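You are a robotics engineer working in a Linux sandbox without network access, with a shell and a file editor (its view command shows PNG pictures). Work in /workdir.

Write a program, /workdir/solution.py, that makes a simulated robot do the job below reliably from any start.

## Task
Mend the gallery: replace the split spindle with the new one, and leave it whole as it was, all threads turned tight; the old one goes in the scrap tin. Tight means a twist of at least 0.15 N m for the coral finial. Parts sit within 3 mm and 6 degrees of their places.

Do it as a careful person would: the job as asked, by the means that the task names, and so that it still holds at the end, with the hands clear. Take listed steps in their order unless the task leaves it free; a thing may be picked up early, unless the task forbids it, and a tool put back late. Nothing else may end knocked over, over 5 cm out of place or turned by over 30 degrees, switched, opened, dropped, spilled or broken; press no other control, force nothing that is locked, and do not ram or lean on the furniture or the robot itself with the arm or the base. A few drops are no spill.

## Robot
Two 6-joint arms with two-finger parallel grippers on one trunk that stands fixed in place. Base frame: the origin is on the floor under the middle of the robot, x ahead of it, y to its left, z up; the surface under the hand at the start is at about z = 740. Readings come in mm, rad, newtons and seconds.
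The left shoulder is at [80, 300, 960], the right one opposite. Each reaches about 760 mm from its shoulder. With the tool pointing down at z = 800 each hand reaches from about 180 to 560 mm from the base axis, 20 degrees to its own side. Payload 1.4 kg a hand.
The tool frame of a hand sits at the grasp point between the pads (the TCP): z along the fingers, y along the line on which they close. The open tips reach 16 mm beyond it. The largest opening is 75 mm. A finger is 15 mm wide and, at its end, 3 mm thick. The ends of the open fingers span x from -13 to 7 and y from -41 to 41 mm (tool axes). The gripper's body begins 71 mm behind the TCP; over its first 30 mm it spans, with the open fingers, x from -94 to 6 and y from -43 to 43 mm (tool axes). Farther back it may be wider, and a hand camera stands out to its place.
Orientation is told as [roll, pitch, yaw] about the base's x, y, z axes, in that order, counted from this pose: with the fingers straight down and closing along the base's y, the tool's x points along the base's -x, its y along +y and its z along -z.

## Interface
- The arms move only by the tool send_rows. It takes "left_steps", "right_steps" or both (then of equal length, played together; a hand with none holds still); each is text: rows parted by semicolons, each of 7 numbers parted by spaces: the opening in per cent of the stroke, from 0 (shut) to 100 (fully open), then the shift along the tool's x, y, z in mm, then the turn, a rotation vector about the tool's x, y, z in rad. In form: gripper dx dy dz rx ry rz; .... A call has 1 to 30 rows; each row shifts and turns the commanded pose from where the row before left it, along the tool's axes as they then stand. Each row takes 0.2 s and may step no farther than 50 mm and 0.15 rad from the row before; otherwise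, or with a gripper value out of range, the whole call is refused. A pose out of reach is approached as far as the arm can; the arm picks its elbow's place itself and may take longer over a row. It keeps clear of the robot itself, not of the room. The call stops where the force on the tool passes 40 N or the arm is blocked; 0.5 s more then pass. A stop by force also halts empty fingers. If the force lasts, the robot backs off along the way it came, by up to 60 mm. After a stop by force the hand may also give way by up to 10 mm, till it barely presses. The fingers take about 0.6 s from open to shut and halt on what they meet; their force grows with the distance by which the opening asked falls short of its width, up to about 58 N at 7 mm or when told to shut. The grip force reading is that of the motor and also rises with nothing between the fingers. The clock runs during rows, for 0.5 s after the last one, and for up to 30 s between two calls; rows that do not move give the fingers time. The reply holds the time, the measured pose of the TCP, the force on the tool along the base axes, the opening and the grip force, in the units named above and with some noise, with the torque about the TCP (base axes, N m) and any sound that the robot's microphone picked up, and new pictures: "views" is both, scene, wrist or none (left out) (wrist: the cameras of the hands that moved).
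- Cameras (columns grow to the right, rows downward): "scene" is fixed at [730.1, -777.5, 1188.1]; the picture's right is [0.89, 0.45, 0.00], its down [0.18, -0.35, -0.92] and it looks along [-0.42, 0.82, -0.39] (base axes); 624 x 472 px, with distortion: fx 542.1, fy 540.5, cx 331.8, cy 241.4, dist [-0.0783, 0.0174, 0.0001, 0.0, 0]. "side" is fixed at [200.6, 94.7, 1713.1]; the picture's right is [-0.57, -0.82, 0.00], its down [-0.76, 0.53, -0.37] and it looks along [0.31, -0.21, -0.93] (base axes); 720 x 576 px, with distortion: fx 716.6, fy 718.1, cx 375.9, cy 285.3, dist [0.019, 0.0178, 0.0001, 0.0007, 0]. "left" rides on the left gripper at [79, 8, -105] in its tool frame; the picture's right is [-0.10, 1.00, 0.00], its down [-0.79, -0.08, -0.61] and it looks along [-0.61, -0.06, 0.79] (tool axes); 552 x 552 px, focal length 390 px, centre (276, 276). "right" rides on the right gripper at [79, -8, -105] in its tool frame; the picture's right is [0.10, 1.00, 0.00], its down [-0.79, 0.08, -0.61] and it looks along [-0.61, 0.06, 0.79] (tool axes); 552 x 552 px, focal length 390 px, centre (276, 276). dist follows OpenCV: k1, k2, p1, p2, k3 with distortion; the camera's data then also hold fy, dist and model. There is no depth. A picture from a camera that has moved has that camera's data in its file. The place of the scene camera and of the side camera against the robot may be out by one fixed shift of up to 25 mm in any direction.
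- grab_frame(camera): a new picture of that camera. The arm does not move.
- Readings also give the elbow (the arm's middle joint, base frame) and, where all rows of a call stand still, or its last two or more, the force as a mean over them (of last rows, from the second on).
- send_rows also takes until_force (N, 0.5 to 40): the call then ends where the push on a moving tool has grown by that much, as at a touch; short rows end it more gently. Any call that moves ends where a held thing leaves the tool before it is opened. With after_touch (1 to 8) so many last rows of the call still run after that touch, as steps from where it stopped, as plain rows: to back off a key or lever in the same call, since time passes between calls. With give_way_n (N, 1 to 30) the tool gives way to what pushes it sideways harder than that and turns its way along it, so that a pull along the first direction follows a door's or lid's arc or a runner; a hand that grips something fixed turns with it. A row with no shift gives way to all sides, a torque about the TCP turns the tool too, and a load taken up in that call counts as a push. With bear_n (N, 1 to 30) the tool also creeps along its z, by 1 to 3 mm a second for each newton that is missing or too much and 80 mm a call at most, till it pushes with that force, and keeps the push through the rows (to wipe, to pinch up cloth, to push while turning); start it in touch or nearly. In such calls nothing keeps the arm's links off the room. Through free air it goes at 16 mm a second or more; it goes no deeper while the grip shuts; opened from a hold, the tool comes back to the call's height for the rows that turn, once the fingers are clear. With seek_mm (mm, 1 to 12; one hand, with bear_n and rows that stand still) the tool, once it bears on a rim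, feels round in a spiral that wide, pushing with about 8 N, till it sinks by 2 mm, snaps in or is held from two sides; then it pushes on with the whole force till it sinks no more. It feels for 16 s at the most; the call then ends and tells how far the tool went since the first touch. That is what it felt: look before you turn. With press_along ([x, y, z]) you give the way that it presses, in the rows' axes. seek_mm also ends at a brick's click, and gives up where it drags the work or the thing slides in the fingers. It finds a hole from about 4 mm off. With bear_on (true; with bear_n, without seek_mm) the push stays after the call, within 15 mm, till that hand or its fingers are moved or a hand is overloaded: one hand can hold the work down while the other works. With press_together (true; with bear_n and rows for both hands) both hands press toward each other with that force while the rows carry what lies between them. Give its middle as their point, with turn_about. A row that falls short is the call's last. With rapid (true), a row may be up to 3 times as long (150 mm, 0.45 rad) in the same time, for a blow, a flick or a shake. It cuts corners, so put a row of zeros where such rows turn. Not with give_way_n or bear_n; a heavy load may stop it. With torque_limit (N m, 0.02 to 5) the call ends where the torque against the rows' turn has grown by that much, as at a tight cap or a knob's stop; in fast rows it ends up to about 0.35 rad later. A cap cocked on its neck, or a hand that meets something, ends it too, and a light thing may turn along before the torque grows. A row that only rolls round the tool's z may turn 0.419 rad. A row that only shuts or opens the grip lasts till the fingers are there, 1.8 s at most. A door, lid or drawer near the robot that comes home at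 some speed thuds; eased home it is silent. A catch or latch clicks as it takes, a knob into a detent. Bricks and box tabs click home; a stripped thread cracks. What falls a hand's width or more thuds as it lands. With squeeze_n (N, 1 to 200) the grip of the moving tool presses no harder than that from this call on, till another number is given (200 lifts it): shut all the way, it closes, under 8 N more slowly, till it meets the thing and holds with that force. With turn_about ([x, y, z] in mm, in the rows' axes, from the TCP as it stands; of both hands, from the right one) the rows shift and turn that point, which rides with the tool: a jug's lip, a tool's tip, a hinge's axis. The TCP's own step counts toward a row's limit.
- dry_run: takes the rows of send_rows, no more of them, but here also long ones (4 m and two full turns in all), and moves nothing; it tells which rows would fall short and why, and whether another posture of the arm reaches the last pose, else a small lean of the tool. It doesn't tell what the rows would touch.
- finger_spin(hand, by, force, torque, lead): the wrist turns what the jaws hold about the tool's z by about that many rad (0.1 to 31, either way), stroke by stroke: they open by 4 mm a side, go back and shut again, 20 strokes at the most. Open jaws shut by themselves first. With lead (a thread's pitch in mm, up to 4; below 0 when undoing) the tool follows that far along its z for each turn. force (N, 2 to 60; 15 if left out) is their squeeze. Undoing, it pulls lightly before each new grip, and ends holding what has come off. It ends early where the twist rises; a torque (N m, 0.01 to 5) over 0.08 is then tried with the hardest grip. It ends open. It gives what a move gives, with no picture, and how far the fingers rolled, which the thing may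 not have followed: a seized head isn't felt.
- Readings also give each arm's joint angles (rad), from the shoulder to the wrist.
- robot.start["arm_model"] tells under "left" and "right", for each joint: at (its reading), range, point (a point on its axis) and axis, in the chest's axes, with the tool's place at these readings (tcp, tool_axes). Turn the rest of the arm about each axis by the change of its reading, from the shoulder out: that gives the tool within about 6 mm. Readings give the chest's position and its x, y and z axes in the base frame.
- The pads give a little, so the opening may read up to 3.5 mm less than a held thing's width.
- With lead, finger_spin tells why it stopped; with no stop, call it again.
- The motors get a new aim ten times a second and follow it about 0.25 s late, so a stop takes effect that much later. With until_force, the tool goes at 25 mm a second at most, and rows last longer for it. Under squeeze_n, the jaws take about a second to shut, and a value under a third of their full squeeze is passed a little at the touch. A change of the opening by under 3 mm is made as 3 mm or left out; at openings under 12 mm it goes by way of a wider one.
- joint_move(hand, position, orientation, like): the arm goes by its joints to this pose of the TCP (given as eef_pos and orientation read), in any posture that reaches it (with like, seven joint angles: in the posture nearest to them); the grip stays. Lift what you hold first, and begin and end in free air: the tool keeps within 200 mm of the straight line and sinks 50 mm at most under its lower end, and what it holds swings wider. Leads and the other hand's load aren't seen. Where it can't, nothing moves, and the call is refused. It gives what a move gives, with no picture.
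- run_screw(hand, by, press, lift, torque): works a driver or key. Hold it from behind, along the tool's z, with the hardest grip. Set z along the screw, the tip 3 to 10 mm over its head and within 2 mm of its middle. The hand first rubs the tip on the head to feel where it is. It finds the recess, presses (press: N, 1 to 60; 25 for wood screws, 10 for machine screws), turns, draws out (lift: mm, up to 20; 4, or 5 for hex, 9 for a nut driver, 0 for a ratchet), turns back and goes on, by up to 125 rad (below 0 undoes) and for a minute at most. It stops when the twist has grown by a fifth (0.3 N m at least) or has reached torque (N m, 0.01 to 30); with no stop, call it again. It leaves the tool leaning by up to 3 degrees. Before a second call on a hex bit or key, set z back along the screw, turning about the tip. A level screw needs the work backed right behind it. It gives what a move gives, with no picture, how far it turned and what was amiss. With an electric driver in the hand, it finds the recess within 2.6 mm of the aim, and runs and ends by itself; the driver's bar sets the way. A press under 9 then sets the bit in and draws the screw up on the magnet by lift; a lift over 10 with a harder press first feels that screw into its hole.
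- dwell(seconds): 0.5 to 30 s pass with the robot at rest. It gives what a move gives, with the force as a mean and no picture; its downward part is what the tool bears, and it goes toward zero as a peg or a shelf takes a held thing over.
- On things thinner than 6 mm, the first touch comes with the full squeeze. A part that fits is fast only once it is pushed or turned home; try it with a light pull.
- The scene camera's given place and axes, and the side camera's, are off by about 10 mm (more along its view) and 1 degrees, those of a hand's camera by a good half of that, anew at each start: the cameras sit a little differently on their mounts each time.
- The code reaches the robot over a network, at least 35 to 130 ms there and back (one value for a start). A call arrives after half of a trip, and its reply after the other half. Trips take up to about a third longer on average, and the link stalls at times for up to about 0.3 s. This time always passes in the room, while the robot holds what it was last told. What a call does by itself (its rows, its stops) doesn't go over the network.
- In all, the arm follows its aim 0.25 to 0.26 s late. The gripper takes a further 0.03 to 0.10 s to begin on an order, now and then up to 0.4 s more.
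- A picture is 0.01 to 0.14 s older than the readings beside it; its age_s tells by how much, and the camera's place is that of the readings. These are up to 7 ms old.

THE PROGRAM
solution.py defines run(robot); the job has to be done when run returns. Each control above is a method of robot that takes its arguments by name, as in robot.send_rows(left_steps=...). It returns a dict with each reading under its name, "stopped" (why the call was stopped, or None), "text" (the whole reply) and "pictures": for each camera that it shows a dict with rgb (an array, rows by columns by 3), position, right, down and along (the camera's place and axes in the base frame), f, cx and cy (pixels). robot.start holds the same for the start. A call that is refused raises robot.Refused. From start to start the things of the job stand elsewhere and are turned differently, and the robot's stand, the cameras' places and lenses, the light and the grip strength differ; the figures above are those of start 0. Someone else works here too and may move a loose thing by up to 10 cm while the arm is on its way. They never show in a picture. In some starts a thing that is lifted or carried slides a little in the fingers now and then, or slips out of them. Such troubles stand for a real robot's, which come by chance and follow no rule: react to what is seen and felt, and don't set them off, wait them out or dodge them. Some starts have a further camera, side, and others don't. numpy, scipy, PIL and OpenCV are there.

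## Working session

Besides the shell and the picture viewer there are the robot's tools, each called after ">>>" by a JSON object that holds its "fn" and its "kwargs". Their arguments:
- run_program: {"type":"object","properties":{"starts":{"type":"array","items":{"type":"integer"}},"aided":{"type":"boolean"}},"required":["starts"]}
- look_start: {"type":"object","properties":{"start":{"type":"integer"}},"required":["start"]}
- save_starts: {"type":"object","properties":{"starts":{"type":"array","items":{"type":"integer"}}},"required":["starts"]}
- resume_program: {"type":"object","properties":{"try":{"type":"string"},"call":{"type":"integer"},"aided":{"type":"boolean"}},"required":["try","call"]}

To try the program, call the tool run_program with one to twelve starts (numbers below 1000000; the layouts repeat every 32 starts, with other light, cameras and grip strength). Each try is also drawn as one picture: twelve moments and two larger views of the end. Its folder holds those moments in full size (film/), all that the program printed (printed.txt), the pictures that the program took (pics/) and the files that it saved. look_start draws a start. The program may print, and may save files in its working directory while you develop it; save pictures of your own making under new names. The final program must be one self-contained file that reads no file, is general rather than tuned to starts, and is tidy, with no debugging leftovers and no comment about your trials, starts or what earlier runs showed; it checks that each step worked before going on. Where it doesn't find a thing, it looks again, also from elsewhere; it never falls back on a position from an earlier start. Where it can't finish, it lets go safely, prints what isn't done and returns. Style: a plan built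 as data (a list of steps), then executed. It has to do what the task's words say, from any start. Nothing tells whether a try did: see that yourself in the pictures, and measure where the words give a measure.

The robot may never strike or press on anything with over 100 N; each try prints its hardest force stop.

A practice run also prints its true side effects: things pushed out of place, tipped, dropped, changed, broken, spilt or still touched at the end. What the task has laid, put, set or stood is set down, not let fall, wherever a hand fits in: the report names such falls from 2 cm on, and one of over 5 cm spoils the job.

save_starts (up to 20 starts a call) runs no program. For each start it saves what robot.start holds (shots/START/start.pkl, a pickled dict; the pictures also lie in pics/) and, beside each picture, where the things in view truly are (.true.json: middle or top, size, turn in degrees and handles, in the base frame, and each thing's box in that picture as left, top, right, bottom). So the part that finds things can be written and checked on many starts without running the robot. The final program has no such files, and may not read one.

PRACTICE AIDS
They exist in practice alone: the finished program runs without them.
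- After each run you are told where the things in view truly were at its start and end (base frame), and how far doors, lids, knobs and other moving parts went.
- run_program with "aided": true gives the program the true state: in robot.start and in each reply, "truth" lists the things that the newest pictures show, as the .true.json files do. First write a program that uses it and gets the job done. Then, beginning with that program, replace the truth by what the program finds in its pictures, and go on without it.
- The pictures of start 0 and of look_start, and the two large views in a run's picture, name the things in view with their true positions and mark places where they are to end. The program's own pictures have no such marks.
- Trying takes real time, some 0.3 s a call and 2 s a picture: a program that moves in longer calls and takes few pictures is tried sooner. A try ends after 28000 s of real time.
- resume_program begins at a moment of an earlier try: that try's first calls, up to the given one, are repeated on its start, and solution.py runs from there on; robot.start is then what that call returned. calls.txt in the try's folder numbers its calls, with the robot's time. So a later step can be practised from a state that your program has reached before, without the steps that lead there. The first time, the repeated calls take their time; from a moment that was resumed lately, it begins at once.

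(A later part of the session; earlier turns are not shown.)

>>> {"fn": "run_program", "kwargs": {"starts": [256,257,258,259,260,262,263,264,265,269,275,279], "aided": true}}

```text
start 256: the program ran to its end; ended at 1177 s after 537 calls; force stops 0; side effects: none; picture: runs/021_start256/film.png
truly, at the start (base frame, mm): spindle middle [508.0, -70.0, 822.0], turned -90.0 degrees; spindle middle [488.0, -425.0, 796.0], turned -90.0 degrees; spindle middle [508.0, -160.0, 822.0], turned -90.0 degrees; spindle middle [508.0, -205.0, 822.0], turned -90.0 degrees; spindle middle [508.0, -250.0, 822.0], turned -90.0 degrees; gallery rail middle [508.0, -160.0, 859.0], turned -90.0 degrees; oak capping strip middle [508.0, -160.0, 870.0], turned -90.0 degrees; brass collar middle [508.0, -20.0, 878.0], turned -90.0 degrees; brass collar middle [508.0, -300.0, 878.0], turned -90.0 degrees; coral finial middle [508.0, -20.0, 899.0], turned -90.0 degrees; coral finial middle [508.0, -300.0, 899.0], turned -90.0 degrees; split spindle middle [508.0, -115.0, 822.0], turned -90.0 degrees; scrap tray top [528.0, 140.0, 756.0], turned -90.0 degrees; repair work board middle [443.0, -160.0, 753.0], turned -90.0 degrees; dresser gallery middle [473.0, -160.0, 822.0], turned -90.0 degrees; scrap tin middle [528.0, 140.0, 764.0], turned -90.0 degrees
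truly, at the end (base frame, mm): spindle middle [509.0, -70.0, 822.0], turned -90.0 degrees; spindle middle [510.0, -115.0, 822.0], turned -60.0 degrees; spindle middle [510.0, -160.0, 822.0], turned -90.0 degrees; spindle middle [510.0, -205.0, 822.0], turned -90.0 degrees; spindle middle [510.0, -250.0, 822.0], turned -90.0 degrees; gallery rail middle [509.0, -161.0, 859.0], turned -90.0 degrees; oak capping strip middle [509.0, -161.0, 870.0], turned -90.0 degrees; brass collar middle [509.0, -20.0, 878.0], turned -92.0 degrees; brass collar middle [511.0, -300.0, 878.0], turned -106.0 degrees; coral finial middle [509.0, -20.0, 899.0], turned -93.0 degrees; coral finial middle [511.0, -300.0, 899.0], turned -10.0 degrees; split spindle middle [528.0, 140.0, 764.0], turned 1.0 degrees; scrap tray top [528.0, 140.0, 756.0], turned -90.0 degrees; repair work board middle [443.0, -160.0, 753.0], turned -90.0 degrees; dresser gallery middle [475.0, -160.0, 822.0], turned -90.0 degrees
put on right collar: the right collar will not go down

start 257: the program ran to its end; ended at 472 s after 207 calls; force stops 0; side effects: none; picture: runs/021_start257/film.png
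truly, at the start (base frame, mm): spindle middle [338.0, 239.0, 822.0], turned -45.0 degrees; spindle middle [575.0, -26.0, 796.0], turned -45.0 degrees; spindle middle [402.0, 175.0, 822.0], turned -45.0 degrees; spindle middle [433.0, 144.0, 822.0], turned -45.0 degrees; spindle middle [465.0, 112.0, 822.0], turned -45.0 degrees; gallery rail middle [402.0, 175.0, 859.0], turned -45.0 degrees; oak capping strip middle [402.0, 175.0, 870.0], turned -45.0 degrees; brass collar middle [303.0, 274.0, 878.0], turned -45.0 degrees; brass collar middle [501.0, 76.0, 878.0], turned -45.0 degrees; coral finial middle [303.0, 274.0, 899.0], turned -45.0 degrees; coral finial middle [501.0, 76.0, 899.0], turned -45.0 degrees; split spindle middle [370.0, 207.0, 822.0], turned -45.0 degrees; scrap tray top [204.0, 402.0, 756.0], turned -45.0 degrees; gallery leaflet middle [545.0, 358.0, 873.0], turned -47.0 degrees; dresser gallery middle [377.0, 151.0, 822.0], turned -45.0 degrees; repair work board middle [356.0, 129.0, 753.0], turned -45.0 degrees
truly, at the end (base frame, mm): spindle middle [339.0, 239.0, 822.0], turned -45.0 degrees; spindle middle [575.0, -26.0, 796.0], turned -45.0 degrees; spindle middle [402.0, 176.0, 822.0], turned -45.0 degrees; spindle middle [434.0, 144.0, 822.0], turned -45.0 degrees; spindle middle [466.0, 112.0, 822.0], turned -45.0 degrees; gallery rail middle [293.0, 70.0, 776.0], turned -45.0 degrees; oak capping strip middle [294.0, 69.0, 764.0], turned -46.0 degrees; brass collar middle [286.0, 184.0, 795.0], turned -120.0 degrees; brass collar middle [490.0, -15.0, 755.0], turned -24.0 degrees; coral finial middle [407.0, 61.0, 809.0], turned -155.0 degrees; coral finial middle [439.0, -65.0, 769.0], turned -133.0 degrees; split spindle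 middle [370.0, 207.0, 822.0], turned -45.0 degrees; scrap tray top [204.0, 402.0, 756.0], turned -45.0 degrees; scrap tin middle [204.0, 402.0, 764.0], turned -45.0 degrees; gallery leaflet middle [545.0, 358.0, 873.0], turned -47.0 degrees; dresser gallery middle [377.0, 151.0, 822.0], turned -45.0 degrees
find tin: the left arm found no free way
find tin: the left arm found no free way
find tin: the left arm found no free way
find tin: the left arm found no free way
find tin: the left arm found no free way
GAVE UP at 9

start 258: the program ran to its end; ended at 1027 s after 488 calls; force stops 0; side effects: none; picture: runs/021_start258/film.png
truly, at the start (base frame, mm): spindle middle [458.0, -70.0, 822.0], turned -90.0 degrees; spindle middle [438.0, -425.0, 796.0], turned -90.0 degrees; spindle middle [458.0, -160.0, 822.0], turned -90.0 degrees; spindle middle [458.0, -205.0, 822.0], turned -90.0 degrees; spindle middle [458.0, -250.0, 822.0], turned -90.0 degrees; gallery rail middle [458.0, -160.0, 859.0], turned -90.0 degrees; oak capping strip middle [458.0, -160.0, 870.0], turned -90.0 degrees; brass collar middle [458.0, -20.0, 878.0], turned -90.0 degrees; brass collar middle [458.0, -300.0, 878.0], turned -90.0 degrees; coral finial middle [458.0, -20.0, 899.0], turned -90.0 degrees; coral finial middle [458.0, -300.0, 899.0], turned -90.0 degrees; split spindle middle [458.0, -115.0, 822.0], turned -90.0 degrees; scrap tray top [478.0, 140.0, 756.0], turned -90.0 degrees; dresser gallery middle [423.0, -160.0, 822.0], turned -90.0 degrees; repair work board middle [393.0, -160.0, 753.0], turned -90.0 degrees; scrap tin middle [478.0, 140.0, 764.0], turned -90.0 degrees
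truly, at the end (base frame, mm): spindle middle [458.0, -70.0, 822.0], turned -90.0 degrees; spindle middle [459.0, -115.0, 822.0], turned -45.0 degrees; spindle middle [459.0, -160.0, 822.0], turned -90.0 degrees; spindle middle [459.0, -205.0, 822.0], turned -90.0 degrees; spindle middle [459.0, -250.0, 822.0], turned -90.0 degrees; gallery rail middle [458.0, -161.0, 859.0], turned -89.0 degrees; oak capping strip middle [458.0, -160.0, 870.0], turned -89.0 degrees; brass collar middle [457.0, -21.0, 878.0], turned -98.0 degrees; brass collar middle [460.0, -300.0, 878.0], turned -30.0 degrees; coral finial middle [458.0, -20.0, 899.0], turned 165.0 degrees; coral finial middle [460.0, -300.0, 899.0], turned -111.0 degrees; split spindle middle [477.0, 137.0, 764.0], turned -14.0 degrees; scrap tray top [478.0, 140.0, 756.0], turned -90.0 degrees; repair work board middle [393.0, -160.0, 753.0], turned -90.0 degrees; dresser gallery middle [424.0, -160.0, 822.0], turned -90.0 degrees; scrap tin middle [478.0, 140.0, 764.0], turned -90.0 degrees
put on right collar: the right collar will not go down

start 259: the program ran to its end; ended at 485 s after 205 calls; force stops 0; side effects: none; picture: runs/021_start259/film.png
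truly, at the start (base frame, mm): spindle middle [408.0, 80.0, 822.0], turned -90.0 degrees; spindle middle [388.0, -275.0, 796.0], turned -90.0 degrees; spindle middle [408.0, -10.0, 822.0], turned -90.0 degrees; spindle middle [408.0, -55.0, 822.0], turned -90.0 degrees; spindle middle [408.0, -100.0, 822.0], turned -90.0 degrees; gallery rail middle [408.0, -10.0, 859.0], turned -90.0 degrees; oak capping strip middle [408.0, -10.0, 870.0], turned -90.0 degrees; brass collar middle [408.0, 130.0, 878.0], turned -90.0 degrees; brass collar middle [408.0, -150.0, 878.0], turned -90.0 degrees; coral finial middle [408.0, 130.0, 899.0], turned -90.0 degrees; coral finial middle [408.0, -150.0, 899.0], turned -90.0 degrees; split spindle middle [408.0, 35.0, 822.0], turned -90.0 degrees; scrap tray top [428.0, 290.0, 756.0], turned -90.0 degrees; scrap tin middle [428.0, 290.0, 764.0], turned -90.0 degrees; paint-spattered t-shirt middle [675.0, 364.0, 780.0], its own corners (two of the hem, then the upper outer ends) [[557.0, 373.0, 742.0], [686.0, 383.0, 741.0], [573.0, 258.0, 741.0], [602.0, 433.0, 741.0]], the middle of its top edge [808.0, 338.0, 746.0], 13% lying open; repair work board middle [343.0, -10.0, 753.0], turned -90.0 degrees
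truly, at the end (base frame, mm): spindle middle [408.0, 80.0, 822.0], turned -90.0 degrees; spindle middle [388.0, -275.0, 796.0], turned -90.0 degrees; spindle middle [409.0, -10.0, 822.0], turned -90.0 degrees; spindle middle [409.0, -55.0, 822.0], turned -90.0 degrees; spindle middle [409.0, -100.0, 822.0], turned -90.0 degrees; gallery rail middle [409.0, -10.0, 859.0], turned -90.0 degrees; oak capping strip middle [409.0, -10.0, 870.0], turned -90.0 degrees; brass collar middle [408.0, 130.0, 878.0], turned -90.0 degrees; brass collar middle [369.0, -69.0, 795.0], turned -160.0 degrees; coral finial middle [408.0, 130.0, 899.0], turned -90.0 degrees; coral finial middle [333.0, -211.0, 769.0], turned 168.0 degrees; split spindle middle [408.0, 35.0, 822.0], turned -90.0 degrees; scrap tray top [428.0, 290.0, 756.0], turned -90.0 degrees; scrap tin middle [428.0, 290.0, 764.0], turned -90.0 degrees
take off right collar: stopped in row 9 (right hand): the held thing left the tool; the commanded pose is now the measured one
take off right collar: the right arm found no free way
take off right collar: the right arm found no free way
take off right collar: the right arm found no free way
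take off right collar: the right arm found no free way
GAVE UP at 4

start 260: the program ran to its end; ended at 1217 s after 551 calls; force stops 0; side effects: none; picture: runs/021_start260/film.png
truly, at the start (base frame, mm): spindle middle [373.0, 204.0, 822.0], turned -45.0 degrees; spindle middle [610.0, -62.0, 796.0], turned -45.0 degrees; spindle middle [437.0, 140.0, 822.0], turned -45.0 degrees; spindle middle [469.0, 108.0, 822.0], turned -45.0 degrees; spindle middle [501.0, 76.0, 822.0], turned -45.0 degrees; gallery rail middle [437.0, 140.0, 859.0], turned -45.0 degrees; oak capping strip middle [437.0, 140.0, 870.0], turned -45.0 degrees; brass collar middle [338.0, 239.0, 878.0], turned -45.0 degrees; brass collar middle [536.0, 41.0, 878.0], turned -45.0 degrees; coral finial middle [338.0, 239.0, 899.0], turned -45.0 degrees; coral finial middle [536.0, 41.0, 899.0], turned -45.0 degrees; split spindle middle [405.0, 172.0, 822.0], turned -45.0 degrees; scrap tray top [239.0, 366.0, 756.0], turned -45.0 degrees; gallery leaflet middle [582.0, 327.0, 873.0], turned -44.0 degrees; scrap tin middle [239.0, 366.0, 764.0], turned -45.0 degrees; dresser gallery middle [412.0, 115.0, 822.0], turned -45.0 degrees
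truly, at the end (base frame, mm): spindle middle [373.0, 204.0, 822.0], turned -45.0 degrees; spindle middle [405.0, 172.0, 822.0], turned -30.0 degrees; spindle middle [437.0, 141.0, 822.0], turned -45.0 degrees; spindle middle [469.0, 109.0, 822.0], turned -45.0 degrees; spindle middle [501.0, 77.0, 822.0], turned -45.0 degrees; gallery rail middle [437.0, 141.0, 859.0], turned -45.0 degrees; oak capping strip middle [436.0, 141.0, 870.0], turned -45.0 degrees; brass collar middle [338.0, 240.0, 878.0], turned -49.0 degrees; brass collar middle [536.0, 41.0, 878.0], turned -34.0 degrees; coral finial middle [338.0, 240.0, 899.0], turned -64.0 degrees; coral finial middle [536.0, 42.0, 899.0], turned -140.0 degrees; split spindle middle [238.0, 363.0, 763.0], turned -106.0 degrees; scrap tray top [239.0, 366.0, 756.0], turned -45.0 degrees; scrap tin middle [239.0, 366.0, 764.0], turned -45.0 degrees; paint-spattered t-shirt middle [362.0, 593.0, 780.0], its own corners (two of the hem, then the upper outer ends) [[272.0, 516.0, 742.0], [356.0, 615.0, 741.0], [364.0, 446.0, 741.0], [261.0, 590.0, 741.0]], the middle of its top edge [474.0, 669.0, 746.0], 13% lying open; gallery leaflet middle [582.0, 327.0, 873.0], turned -44.0 degrees

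start 262: the program ran to its end; ended at 1023 s after 471 calls; force stops 0; side effects: none; picture: runs/021_start262/film.png
truly, at the start (base frame, mm): spindle middle [408.0, 30.0, 822.0], turned -90.0 degrees; spindle middle [388.0, -325.0, 796.0], turned -90.0 degrees; spindle middle [408.0, -60.0, 822.0], turned -90.0 degrees; spindle middle [408.0, -105.0, 822.0], turned -90.0 degrees; spindle middle [408.0, -150.0, 822.0], turned -90.0 degrees; gallery rail middle [408.0, -60.0, 859.0], turned -90.0 degrees; oak capping strip middle [408.0, -60.0, 870.0], turned -90.0 degrees; brass collar middle [408.0, 80.0, 878.0], turned -90.0 degrees; brass collar middle [408.0, -200.0, 878.0], turned -90.0 degrees; coral finial middle [408.0, 80.0, 899.0], turned -90.0 degrees; coral finial middle [408.0, -200.0, 899.0], turned -90.0 degrees; split spindle middle [408.0, -15.0, 822.0], turned -90.0 degrees; scrap tray top [428.0, 240.0, 756.0], turned -90.0 degrees; scrap tin middle [428.0, 240.0, 764.0], turned -90.0 degrees; dresser gallery middle [373.0, -60.0, 822.0], turned -90.0 degrees; repair work board middle [343.0, -60.0, 753.0], turned -90.0 degrees
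truly, at the end (base frame, mm): spindle middle [410.0, 30.0, 822.0], turned -90.0 degrees; spindle middle [410.0, -15.0, 822.0], turned -60.0 degrees; spindle middle [410.0, -60.0, 822.0], turned -90.0 degrees; spindle middle [410.0, -105.0, 822.0], turned -90.0 degrees; spindle middle [410.0, -150.0, 822.0], turned -90.0 degrees; gallery rail middle [409.0, -61.0, 859.0], turned -90.0 degrees; oak capping strip middle [409.0, -60.0, 870.0], turned -90.0 degrees; brass collar middle [409.0, 79.0, 878.0], turned -74.0 degrees; brass collar middle [409.0, -200.0, 878.0], turned -43.0 degrees; coral finial middle [410.0, 80.0, 899.0], turned -103.0 degrees; coral finial middle [410.0, -200.0, 899.0], turned 170.0 degrees; split spindle middle [425.0, 241.0, 764.0], turned -105.0 degrees; scrap tray top [428.0, 240.0, 756.0], turned -90.0 degrees; scrap tin middle [428.0, 240.0, 764.0], turned -90.0 degrees; repair work board middle [343.0, -60.0, 753.0], turned -90.0 degrees; dresser gallery middle [375.0, -60.0, 822.0], turned -90.0 degrees
put on right collar: the right collar will not go down

start 263: the program ran to its end; ended at 1028 s after 473 calls; force stops 0; side effects: none; picture: runs/021_start263/film.png
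truly, at the start (base frame, mm): spindle middle [408.0, -20.0, 822.0], turned -90.0 degrees; spindle middle [388.0, -375.0, 796.0], turned -90.0 degrees; spindle middle [408.0, -110.0, 822.0], turned -90.0 degrees; spindle middle [408.0, -155.0, 822.0], turned -90.0 degrees; spindle middle [408.0, -200.0, 822.0], turned -90.0 degrees; gallery rail middle [408.0, -110.0, 859.0], turned -90.0 degrees; oak capping strip middle [408.0, -110.0, 870.0], turned -90.0 degrees; brass collar middle [408.0, 30.0, 878.0], turned -90.0 degrees; brass collar middle [408.0, -250.0, 878.0], turned -90.0 degrees; coral finial middle [408.0, 30.0, 899.0], turned -90.0 degrees; coral finial middle [408.0, -250.0, 899.0], turned -90.0 degrees; split spindle middle [408.0, -65.0, 822.0], turned -90.0 degrees; scrap tray top [428.0, 190.0, 756.0], turned -90.0 degrees; scrap tin middle [428.0, 190.0, 764.0], turned -90.0 degrees; repair work board middle [343.0, -110.0, 753.0], turned -90.0 degrees; dresser gallery middle [373.0, -110.0, 822.0], turned -90.0 degrees
truly, at the end (base frame, mm): spindle middle [409.0, -20.0, 822.0], turned -90.0 degrees; spindle middle [409.0, -65.0, 822.0], turned -45.0 degrees; spindle middle [409.0, -110.0, 822.0], turned -90.0 degrees; spindle middle [409.0, -155.0, 822.0], turned -90.0 degrees; spindle middle [409.0, -200.0, 822.0], turned -90.0 degrees; gallery rail middle [409.0, -110.0, 859.0], turned -89.0 degrees; oak capping strip middle [409.0, -110.0, 870.0], turned -90.0 degrees; brass collar middle [409.0, 31.0, 878.0], turned -97.0 degrees; brass collar middle [410.0, -251.0, 878.0], turned -88.0 degrees; coral finial middle [408.0, 30.0, 899.0], turned 132.0 degrees; coral finial middle [410.0, -250.0, 899.0], turned -126.0 degrees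; split spindle middle [422.0, 192.0, 764.0], turned -105.0 degrees; scrap tray top [428.0, 190.0, 756.0], turned -90.0 degrees; scrap tin middle [428.0, 190.0, 764.0], turned -90.0 degrees; dresser gallery middle [374.0, -110.0, 822.0], turned -90.0 degrees; repair work board middle [343.0, -110.0, 753.0], turned -90.0 degrees
put on right collar: the right collar will not go down

start 264: the program ran to its end; ended at 1041 s after 474 calls; force stops 0; side effects: none; picture: runs/021_start264/film.png
truly, at the start (base frame, mm): spindle middle [458.0, -20.0, 822.0], turned -90.0 degrees; spindle middle [438.0, -375.0, 796.0], turned -90.0 degrees; spindle middle [458.0, -110.0, 822.0], turned -90.0 degrees; spindle middle [458.0, -155.0, 822.0], turned -90.0 degrees; spindle middle [458.0, -200.0, 822.0], turned -90.0 degrees; gallery rail middle [458.0, -110.0, 859.0], turned -90.0 degrees; oak capping strip middle [458.0, -110.0, 870.0], turned -90.0 degrees; brass collar middle [458.0, 30.0, 878.0], turned -90.0 degrees; brass collar middle [458.0, -250.0, 878.0], turned -90.0 degrees; coral finial middle [458.0, 30.0, 899.0], turned -90.0 degrees; coral finial middle [458.0, -250.0, 899.0], turned -90.0 degrees; split spindle middle [458.0, -65.0, 822.0], turned -90.0 degrees; scrap tray top [478.0, 190.0, 756.0], turned -90.0 degrees; scrap tin middle [478.0, 190.0, 764.0], turned -90.0 degrees; repair work board middle [393.0, -110.0, 753.0], turned -90.0 degrees; dresser gallery middle [423.0, -110.0, 822.0], turned -90.0 degrees
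truly, at the end (base frame, mm): spindle middle [460.0, -20.0, 822.0], turned -90.0 degrees; spindle middle [460.0, -66.0, 822.0], turned -45.0 degrees; spindle middle [460.0, -110.0, 822.0], turned -90.0 degrees; spindle middle [460.0, -155.0, 822.0], turned -90.0 degrees; spindle middle [460.0, -200.0, 822.0], turned -90.0 degrees; gallery rail middle [460.0, -111.0, 859.0], turned -90.0 degrees; oak capping strip middle [460.0, -111.0, 870.0], turned -90.0 degrees; brass collar middle [461.0, 29.0, 878.0], turned -91.0 degrees; brass collar middle [460.0, -251.0, 878.0], turned -55.0 degrees; coral finial middle [460.0, 29.0, 899.0], turned -124.0 degrees; coral finial middle [460.0, -251.0, 899.0], turned -130.0 degrees; split spindle middle [476.0, 184.0, 764.0], turned -15.0 degrees; scrap tray top [478.0, 190.0, 756.0], turned -90.0 degrees; scrap tin middle [478.0, 190.0, 764.0], turned -90.0 degrees; repair work board middle [393.0, -110.0, 753.0], turned -90.0 degrees; dresser gallery middle [425.0, -111.0, 822.0], turned -90.0 degrees

start 265: the program ran to its end; ended at 629 s after 245 calls; force stops 0; side effects: none; picture: runs/021_start265/film.png
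truly, at the start (base frame, mm): spindle middle [373.0, 204.0, 822.0], turned -45.0 degrees; spindle middle [610.0, -62.0, 796.0], turned -45.0 degrees; spindle middle [437.0, 140.0, 822.0], turned -45.0 degrees; spindle middle [469.0, 108.0, 822.0], turned -45.0 degrees; spindle middle [501.0, 76.0, 822.0], turned -45.0 degrees; gallery rail middle [437.0, 140.0, 859.0], turned -45.0 degrees; oak capping strip middle [437.0, 140.0, 870.0], turned -45.0 degrees; brass collar middle [338.0, 239.0, 878.0], turned -45.0 degrees; brass collar middle [536.0, 41.0, 878.0], turned -45.0 degrees; coral finial middle [338.0, 239.0, 899.0], turned -45.0 degrees; coral finial middle [536.0, 41.0, 899.0], turned -45.0 degrees; split spindle middle [405.0, 172.0, 822.0], turned -45.0 degrees; scrap tray top [239.0, 366.0, 756.0], turned -45.0 degrees; gallery leaflet middle [599.0, 334.0, 873.0], turned -36.0 degrees; scrap tin middle [239.0, 366.0, 764.0], turned -45.0 degrees; dresser gallery middle [412.0, 115.0, 822.0], turned -45.0 degrees
truly, at the end (base frame, mm): spindle middle [375.0, 204.0, 822.0], turned -45.0 degrees; spindle middle [603.0, 33.0, 771.0], turned -167.0 degrees; spindle middle [438.0, 140.0, 822.0], turned -45.0 degrees; spindle middle [469.0, 108.0, 822.0], turned -45.0 degrees; spindle middle [501.0, 76.0, 822.0], turned -45.0 degrees; gallery rail middle [330.0, 34.0, 776.0], turned -46.0 degrees; oak capping strip middle [330.0, 34.0, 764.0], turned -46.0 degrees; brass collar middle [286.0, 184.0, 795.0], turned -138.0 degrees; brass collar middle [441.0, 26.0, 795.0], turned 2.0 degrees; coral finial middle [322.0, 149.0, 809.0], turned -145.0 degrees; coral finial middle [477.0, -101.0, 769.0], turned -101.0 degrees; split spindle middle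 [233.0, 368.0, 764.0], turned -105.0 degrees; scrap tray top [239.0, 366.0, 756.0], turned -45.0 degrees; scrap tin middle [239.0, 366.0, 764.0], turned -45.0 degrees; paint-spattered t-shirt middle [362.0, 593.0, 780.0], its own corners (two of the hem, then the upper outer ends) [[272.0, 516.0, 742.0], [356.0, 615.0, 741.0], [364.0, 446.0, 741.0], [261.0, 590.0, 741.0]], the middle of its top edge [474.0, 669.0, 746.0], 13% lying open; gallery leaflet middle [599.0, 334.0, 873.0], turned -36.0 degrees
put on new spindle: stopped in row 12 (right hand): the held thing left the tool; the commanded pose is now the measured one
put on new spindle: no hand can move the new spindle
put on new spindle: no hand can move the new spindle
put on new spindle: no hand can move the new spindle
put on new spindle: no hand can move the new spindle
GAVE UP at 11

start 269: the program ran to its end; ended at 930 s after 429 calls; force stops 0; side effects: none; picture: runs/021_start269/film.png
truly, at the start (base frame, mm): spindle middle [458.0, 30.0, 822.0], turned -90.0 degrees; spindle middle [438.0, -325.0, 796.0], turned -90.0 degrees; spindle middle [458.0, -60.0, 822.0], turned -90.0 degrees; spindle middle [458.0, -105.0, 822.0], turned -90.0 degrees; spindle middle [458.0, -150.0, 822.0], turned -90.0 degrees; gallery rail middle [458.0, -60.0, 859.0], turned -90.0 degrees; oak capping strip middle [458.0, -60.0, 870.0], turned -90.0 degrees; brass collar middle [458.0, 80.0, 878.0], turned -90.0 degrees; brass collar middle [458.0, -200.0, 878.0], turned -90.0 degrees; coral finial middle [458.0, 80.0, 899.0], turned -90.0 degrees; coral finial middle [458.0, -200.0, 899.0], turned -90.0 degrees; split spindle middle [458.0, -15.0, 822.0], turned -90.0 degrees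; scrap tray top [478.0, 240.0, 756.0], turned -90.0 degrees; scrap tin middle [478.0, 240.0, 764.0], turned -90.0 degrees; repair work board middle [393.0, -60.0, 753.0], turned -90.0 degrees; dresser gallery middle [423.0, -60.0, 822.0], turned -90.0 degrees
truly, at the end (base frame, mm): spindle middle [459.0, 30.0, 822.0], turned -90.0 degrees; spindle middle [459.0, -15.0, 822.0], turned -60.0 degrees; spindle middle [459.0, -60.0, 822.0], turned -90.0 degrees; spindle middle [459.0, -105.0, 822.0], turned -90.0 degrees; spindle middle [459.0, -150.0, 822.0], turned -90.0 degrees; gallery rail middle [459.0, -61.0, 859.0], turned -90.0 degrees; oak capping strip middle [459.0, -60.0, 870.0], turned -90.0 degrees; brass collar middle [459.0, 81.0, 878.0], turned -86.0 degrees; brass collar middle [458.0, -237.0, 755.0], turned -98.0 degrees; coral finial middle [459.0, 80.0, 899.0], turned 177.0 degrees; coral finial middle [319.0, -262.0, 769.0], turned -108.0 degrees; split spindle middle [478.0, 234.0, 764.0], turned -15.0 degrees; scrap tray top [478.0, 240.0, 756.0], turned -90.0 degrees; scrap tin middle [478.0, 240.0, 764.0], turned -90.0 degrees; repair work board middle [393.0, -60.0, 753.0], turned -90.0 degrees
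put on right collar: stopped in row 15 (right hand): the held thing left the tool; the commanded pose is now the measured one
put on right collar: the right collar is not where it should be
put on right collar: the right collar is not where it should be
put on right collar: the right collar is not where it should be
put on right collar: the right collar is not where it should be
GAVE UP at 16

start 275: the program ran to its end; ended at 1041 s after 497 calls; force stops 0; side effects: none; picture: runs/021_start275/film.png
truly, at the start (base frame, mm): spindle middle [458.0, -120.0, 822.0], turned -90.0 degrees; spindle middle [438.0, -475.0, 796.0], turned -90.0 degrees; spindle middle [458.0, -210.0, 822.0], turned -90.0 degrees; spindle middle [458.0, -255.0, 822.0], turned -90.0 degrees; spindle middle [458.0, -300.0, 822.0], turned -90.0 degrees; gallery rail middle [458.0, -210.0, 859.0], turned -90.0 degrees; oak capping strip middle [458.0, -210.0, 870.0], turned -90.0 degrees; brass collar middle [458.0, -70.0, 878.0], turned -90.0 degrees; brass collar middle [458.0, -350.0, 878.0], turned -90.0 degrees; coral finial middle [458.0, -70.0, 899.0], turned -90.0 degrees; coral finial middle [458.0, -350.0, 899.0], turned -90.0 degrees; split spindle middle [458.0, -165.0, 822.0], turned -90.0 degrees; scrap tray top [478.0, 90.0, 756.0], turned -90.0 degrees; dresser gallery middle [423.0, -210.0, 822.0], turned -90.0 degrees; repair work board middle [393.0, -210.0, 753.0], turned -90.0 degrees; scrap tin middle [478.0, 90.0, 764.0], turned -90.0 degrees
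truly, at the end (base frame, mm): spindle middle [458.0, -120.0, 822.0], turned -90.0 degrees; spindle middle [457.0, -165.0, 822.0], turned -45.0 degrees; spindle middle [458.0, -210.0, 822.0], turned -90.0 degrees; spindle middle [458.0, -255.0, 822.0], turned -90.0 degrees; spindle middle [458.0, -300.0, 822.0], turned -90.0 degrees; gallery rail middle [457.0, -211.0, 859.0], turned -90.0 degrees; oak capping strip middle [457.0, -211.0, 870.0], turned -90.0 degrees; brass collar middle [457.0, -70.0, 878.0], turned -88.0 degrees; brass collar middle [458.0, -350.0, 878.0], turned -86.0 degrees; coral finial middle [458.0, -70.0, 899.0], turned 163.0 degrees; coral finial middle [458.0, -350.0, 899.0], turned -115.0 degrees; split spindle middle [492.0, 101.0, 764.0], turned -60.0 degrees; scrap tray top [478.0, 90.0, 756.0], turned -90.0 degrees; dresser gallery middle [423.0, -210.0, 822.0], turned -90.0 degrees; repair work board middle [393.0, -210.0, 753.0], turned -90.0 degrees

start 279: the program ran to its end; ended at 1083 s after 490 calls; force stops 0; side effects: none; picture: runs/021_start279/film.png
truly, at the start (base frame, mm): spindle middle [508.0, -120.0, 822.0], turned -90.0 degrees; spindle middle [488.0, -475.0, 796.0], turned -90.0 degrees; spindle middle [508.0, -210.0, 822.0], turned -90.0 degrees; spindle middle [508.0, -255.0, 822.0], turned -90.0 degrees; spindle middle [508.0, -300.0, 822.0], turned -90.0 degrees; gallery rail middle [508.0, -210.0, 859.0], turned -90.0 degrees; oak capping strip middle [508.0, -210.0, 870.0], turned -90.0 degrees; brass collar middle [508.0, -70.0, 878.0], turned -90.0 degrees; brass collar middle [508.0, -350.0, 878.0], turned -90.0 degrees; coral finial middle [508.0, -70.0, 899.0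], turned -90.0 degrees; coral finial middle [508.0, -350.0, 899.0], turned -90.0 degrees; split spindle middle [508.0, -165.0, 822.0], turned -90.0 degrees; scrap tray top [528.0, 90.0, 756.0], turned -90.0 degrees; scrap tin middle [528.0, 90.0, 764.0], turned -90.0 degrees; paint-spattered t-shirt middle [775.0, 164.0, 780.0], its own corners (two of the hem, then the upper outer ends) [[657.0, 173.0, 742.0], [786.0, 183.0, 741.0], [673.0, 58.0, 741.0], [702.0, 233.0, 741.0]], the middle of its top edge [908.0, 138.0, 746.0], 13% lying open; corner block middle [545.0, -850.0, 747.0], turned -90.0 degrees
truly, at the end (base frame, mm): spindle middle [508.0, -120.0, 822.0], turned -90.0 degrees; spindle middle [508.0, -165.0, 822.0], turned -45.0 degrees; spindle middle [508.0, -210.0, 822.0], turned -90.0 degrees; spindle middle [508.0, -255.0, 822.0], turned -90.0 degrees; spindle middle [508.0, -300.0, 822.0], turned -90.0 degrees; gallery rail middle [507.0, -211.0, 859.0], turned -90.0 degrees; oak capping strip middle [507.0, -211.0, 870.0], turned -90.0 degrees; brass collar middle [508.0, -70.0, 878.0], turned -89.0 degrees; brass collar middle [509.0, -351.0, 878.0], turned -86.0 degrees; coral finial middle [508.0, -70.0, 899.0], turned -85.0 degrees; coral finial middle [508.0, -350.0, 899.0], turned -52.0 degrees; split spindle middle [540.0, 97.0, 764.0], turned -60.0 degrees; scrap tray top [528.0, 90.0, 756.0], turned -90.0 degrees; repair work board middle [443.0, -210.0, 753.0], turned -90.0 degrees; dresser gallery middle [473.0, -210.0, 822.0], turned -90.0 degrees
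```

```bash
cd /workdir; wc src/*.py; ls runs | tail -20
```

```text
  212  1217  9179 src/a_geometry.py
  122   860  5770 src/b_things.py
  192  1351 10649 src/c_vision.py
  436  2537 22160 src/d_arm.py
  690  3768 34073 src/e_job.py
 1652  9733 81831 total
020_start225
020_start227
020_start228
020_start229
020_start233
020_start238
020_start243
020_start247
021_start256
021_start257
021_start258
021_start259
021_start260
021_start262
021_start263
021_start264
021_start265
021_start269
021_start275
021_start279
```

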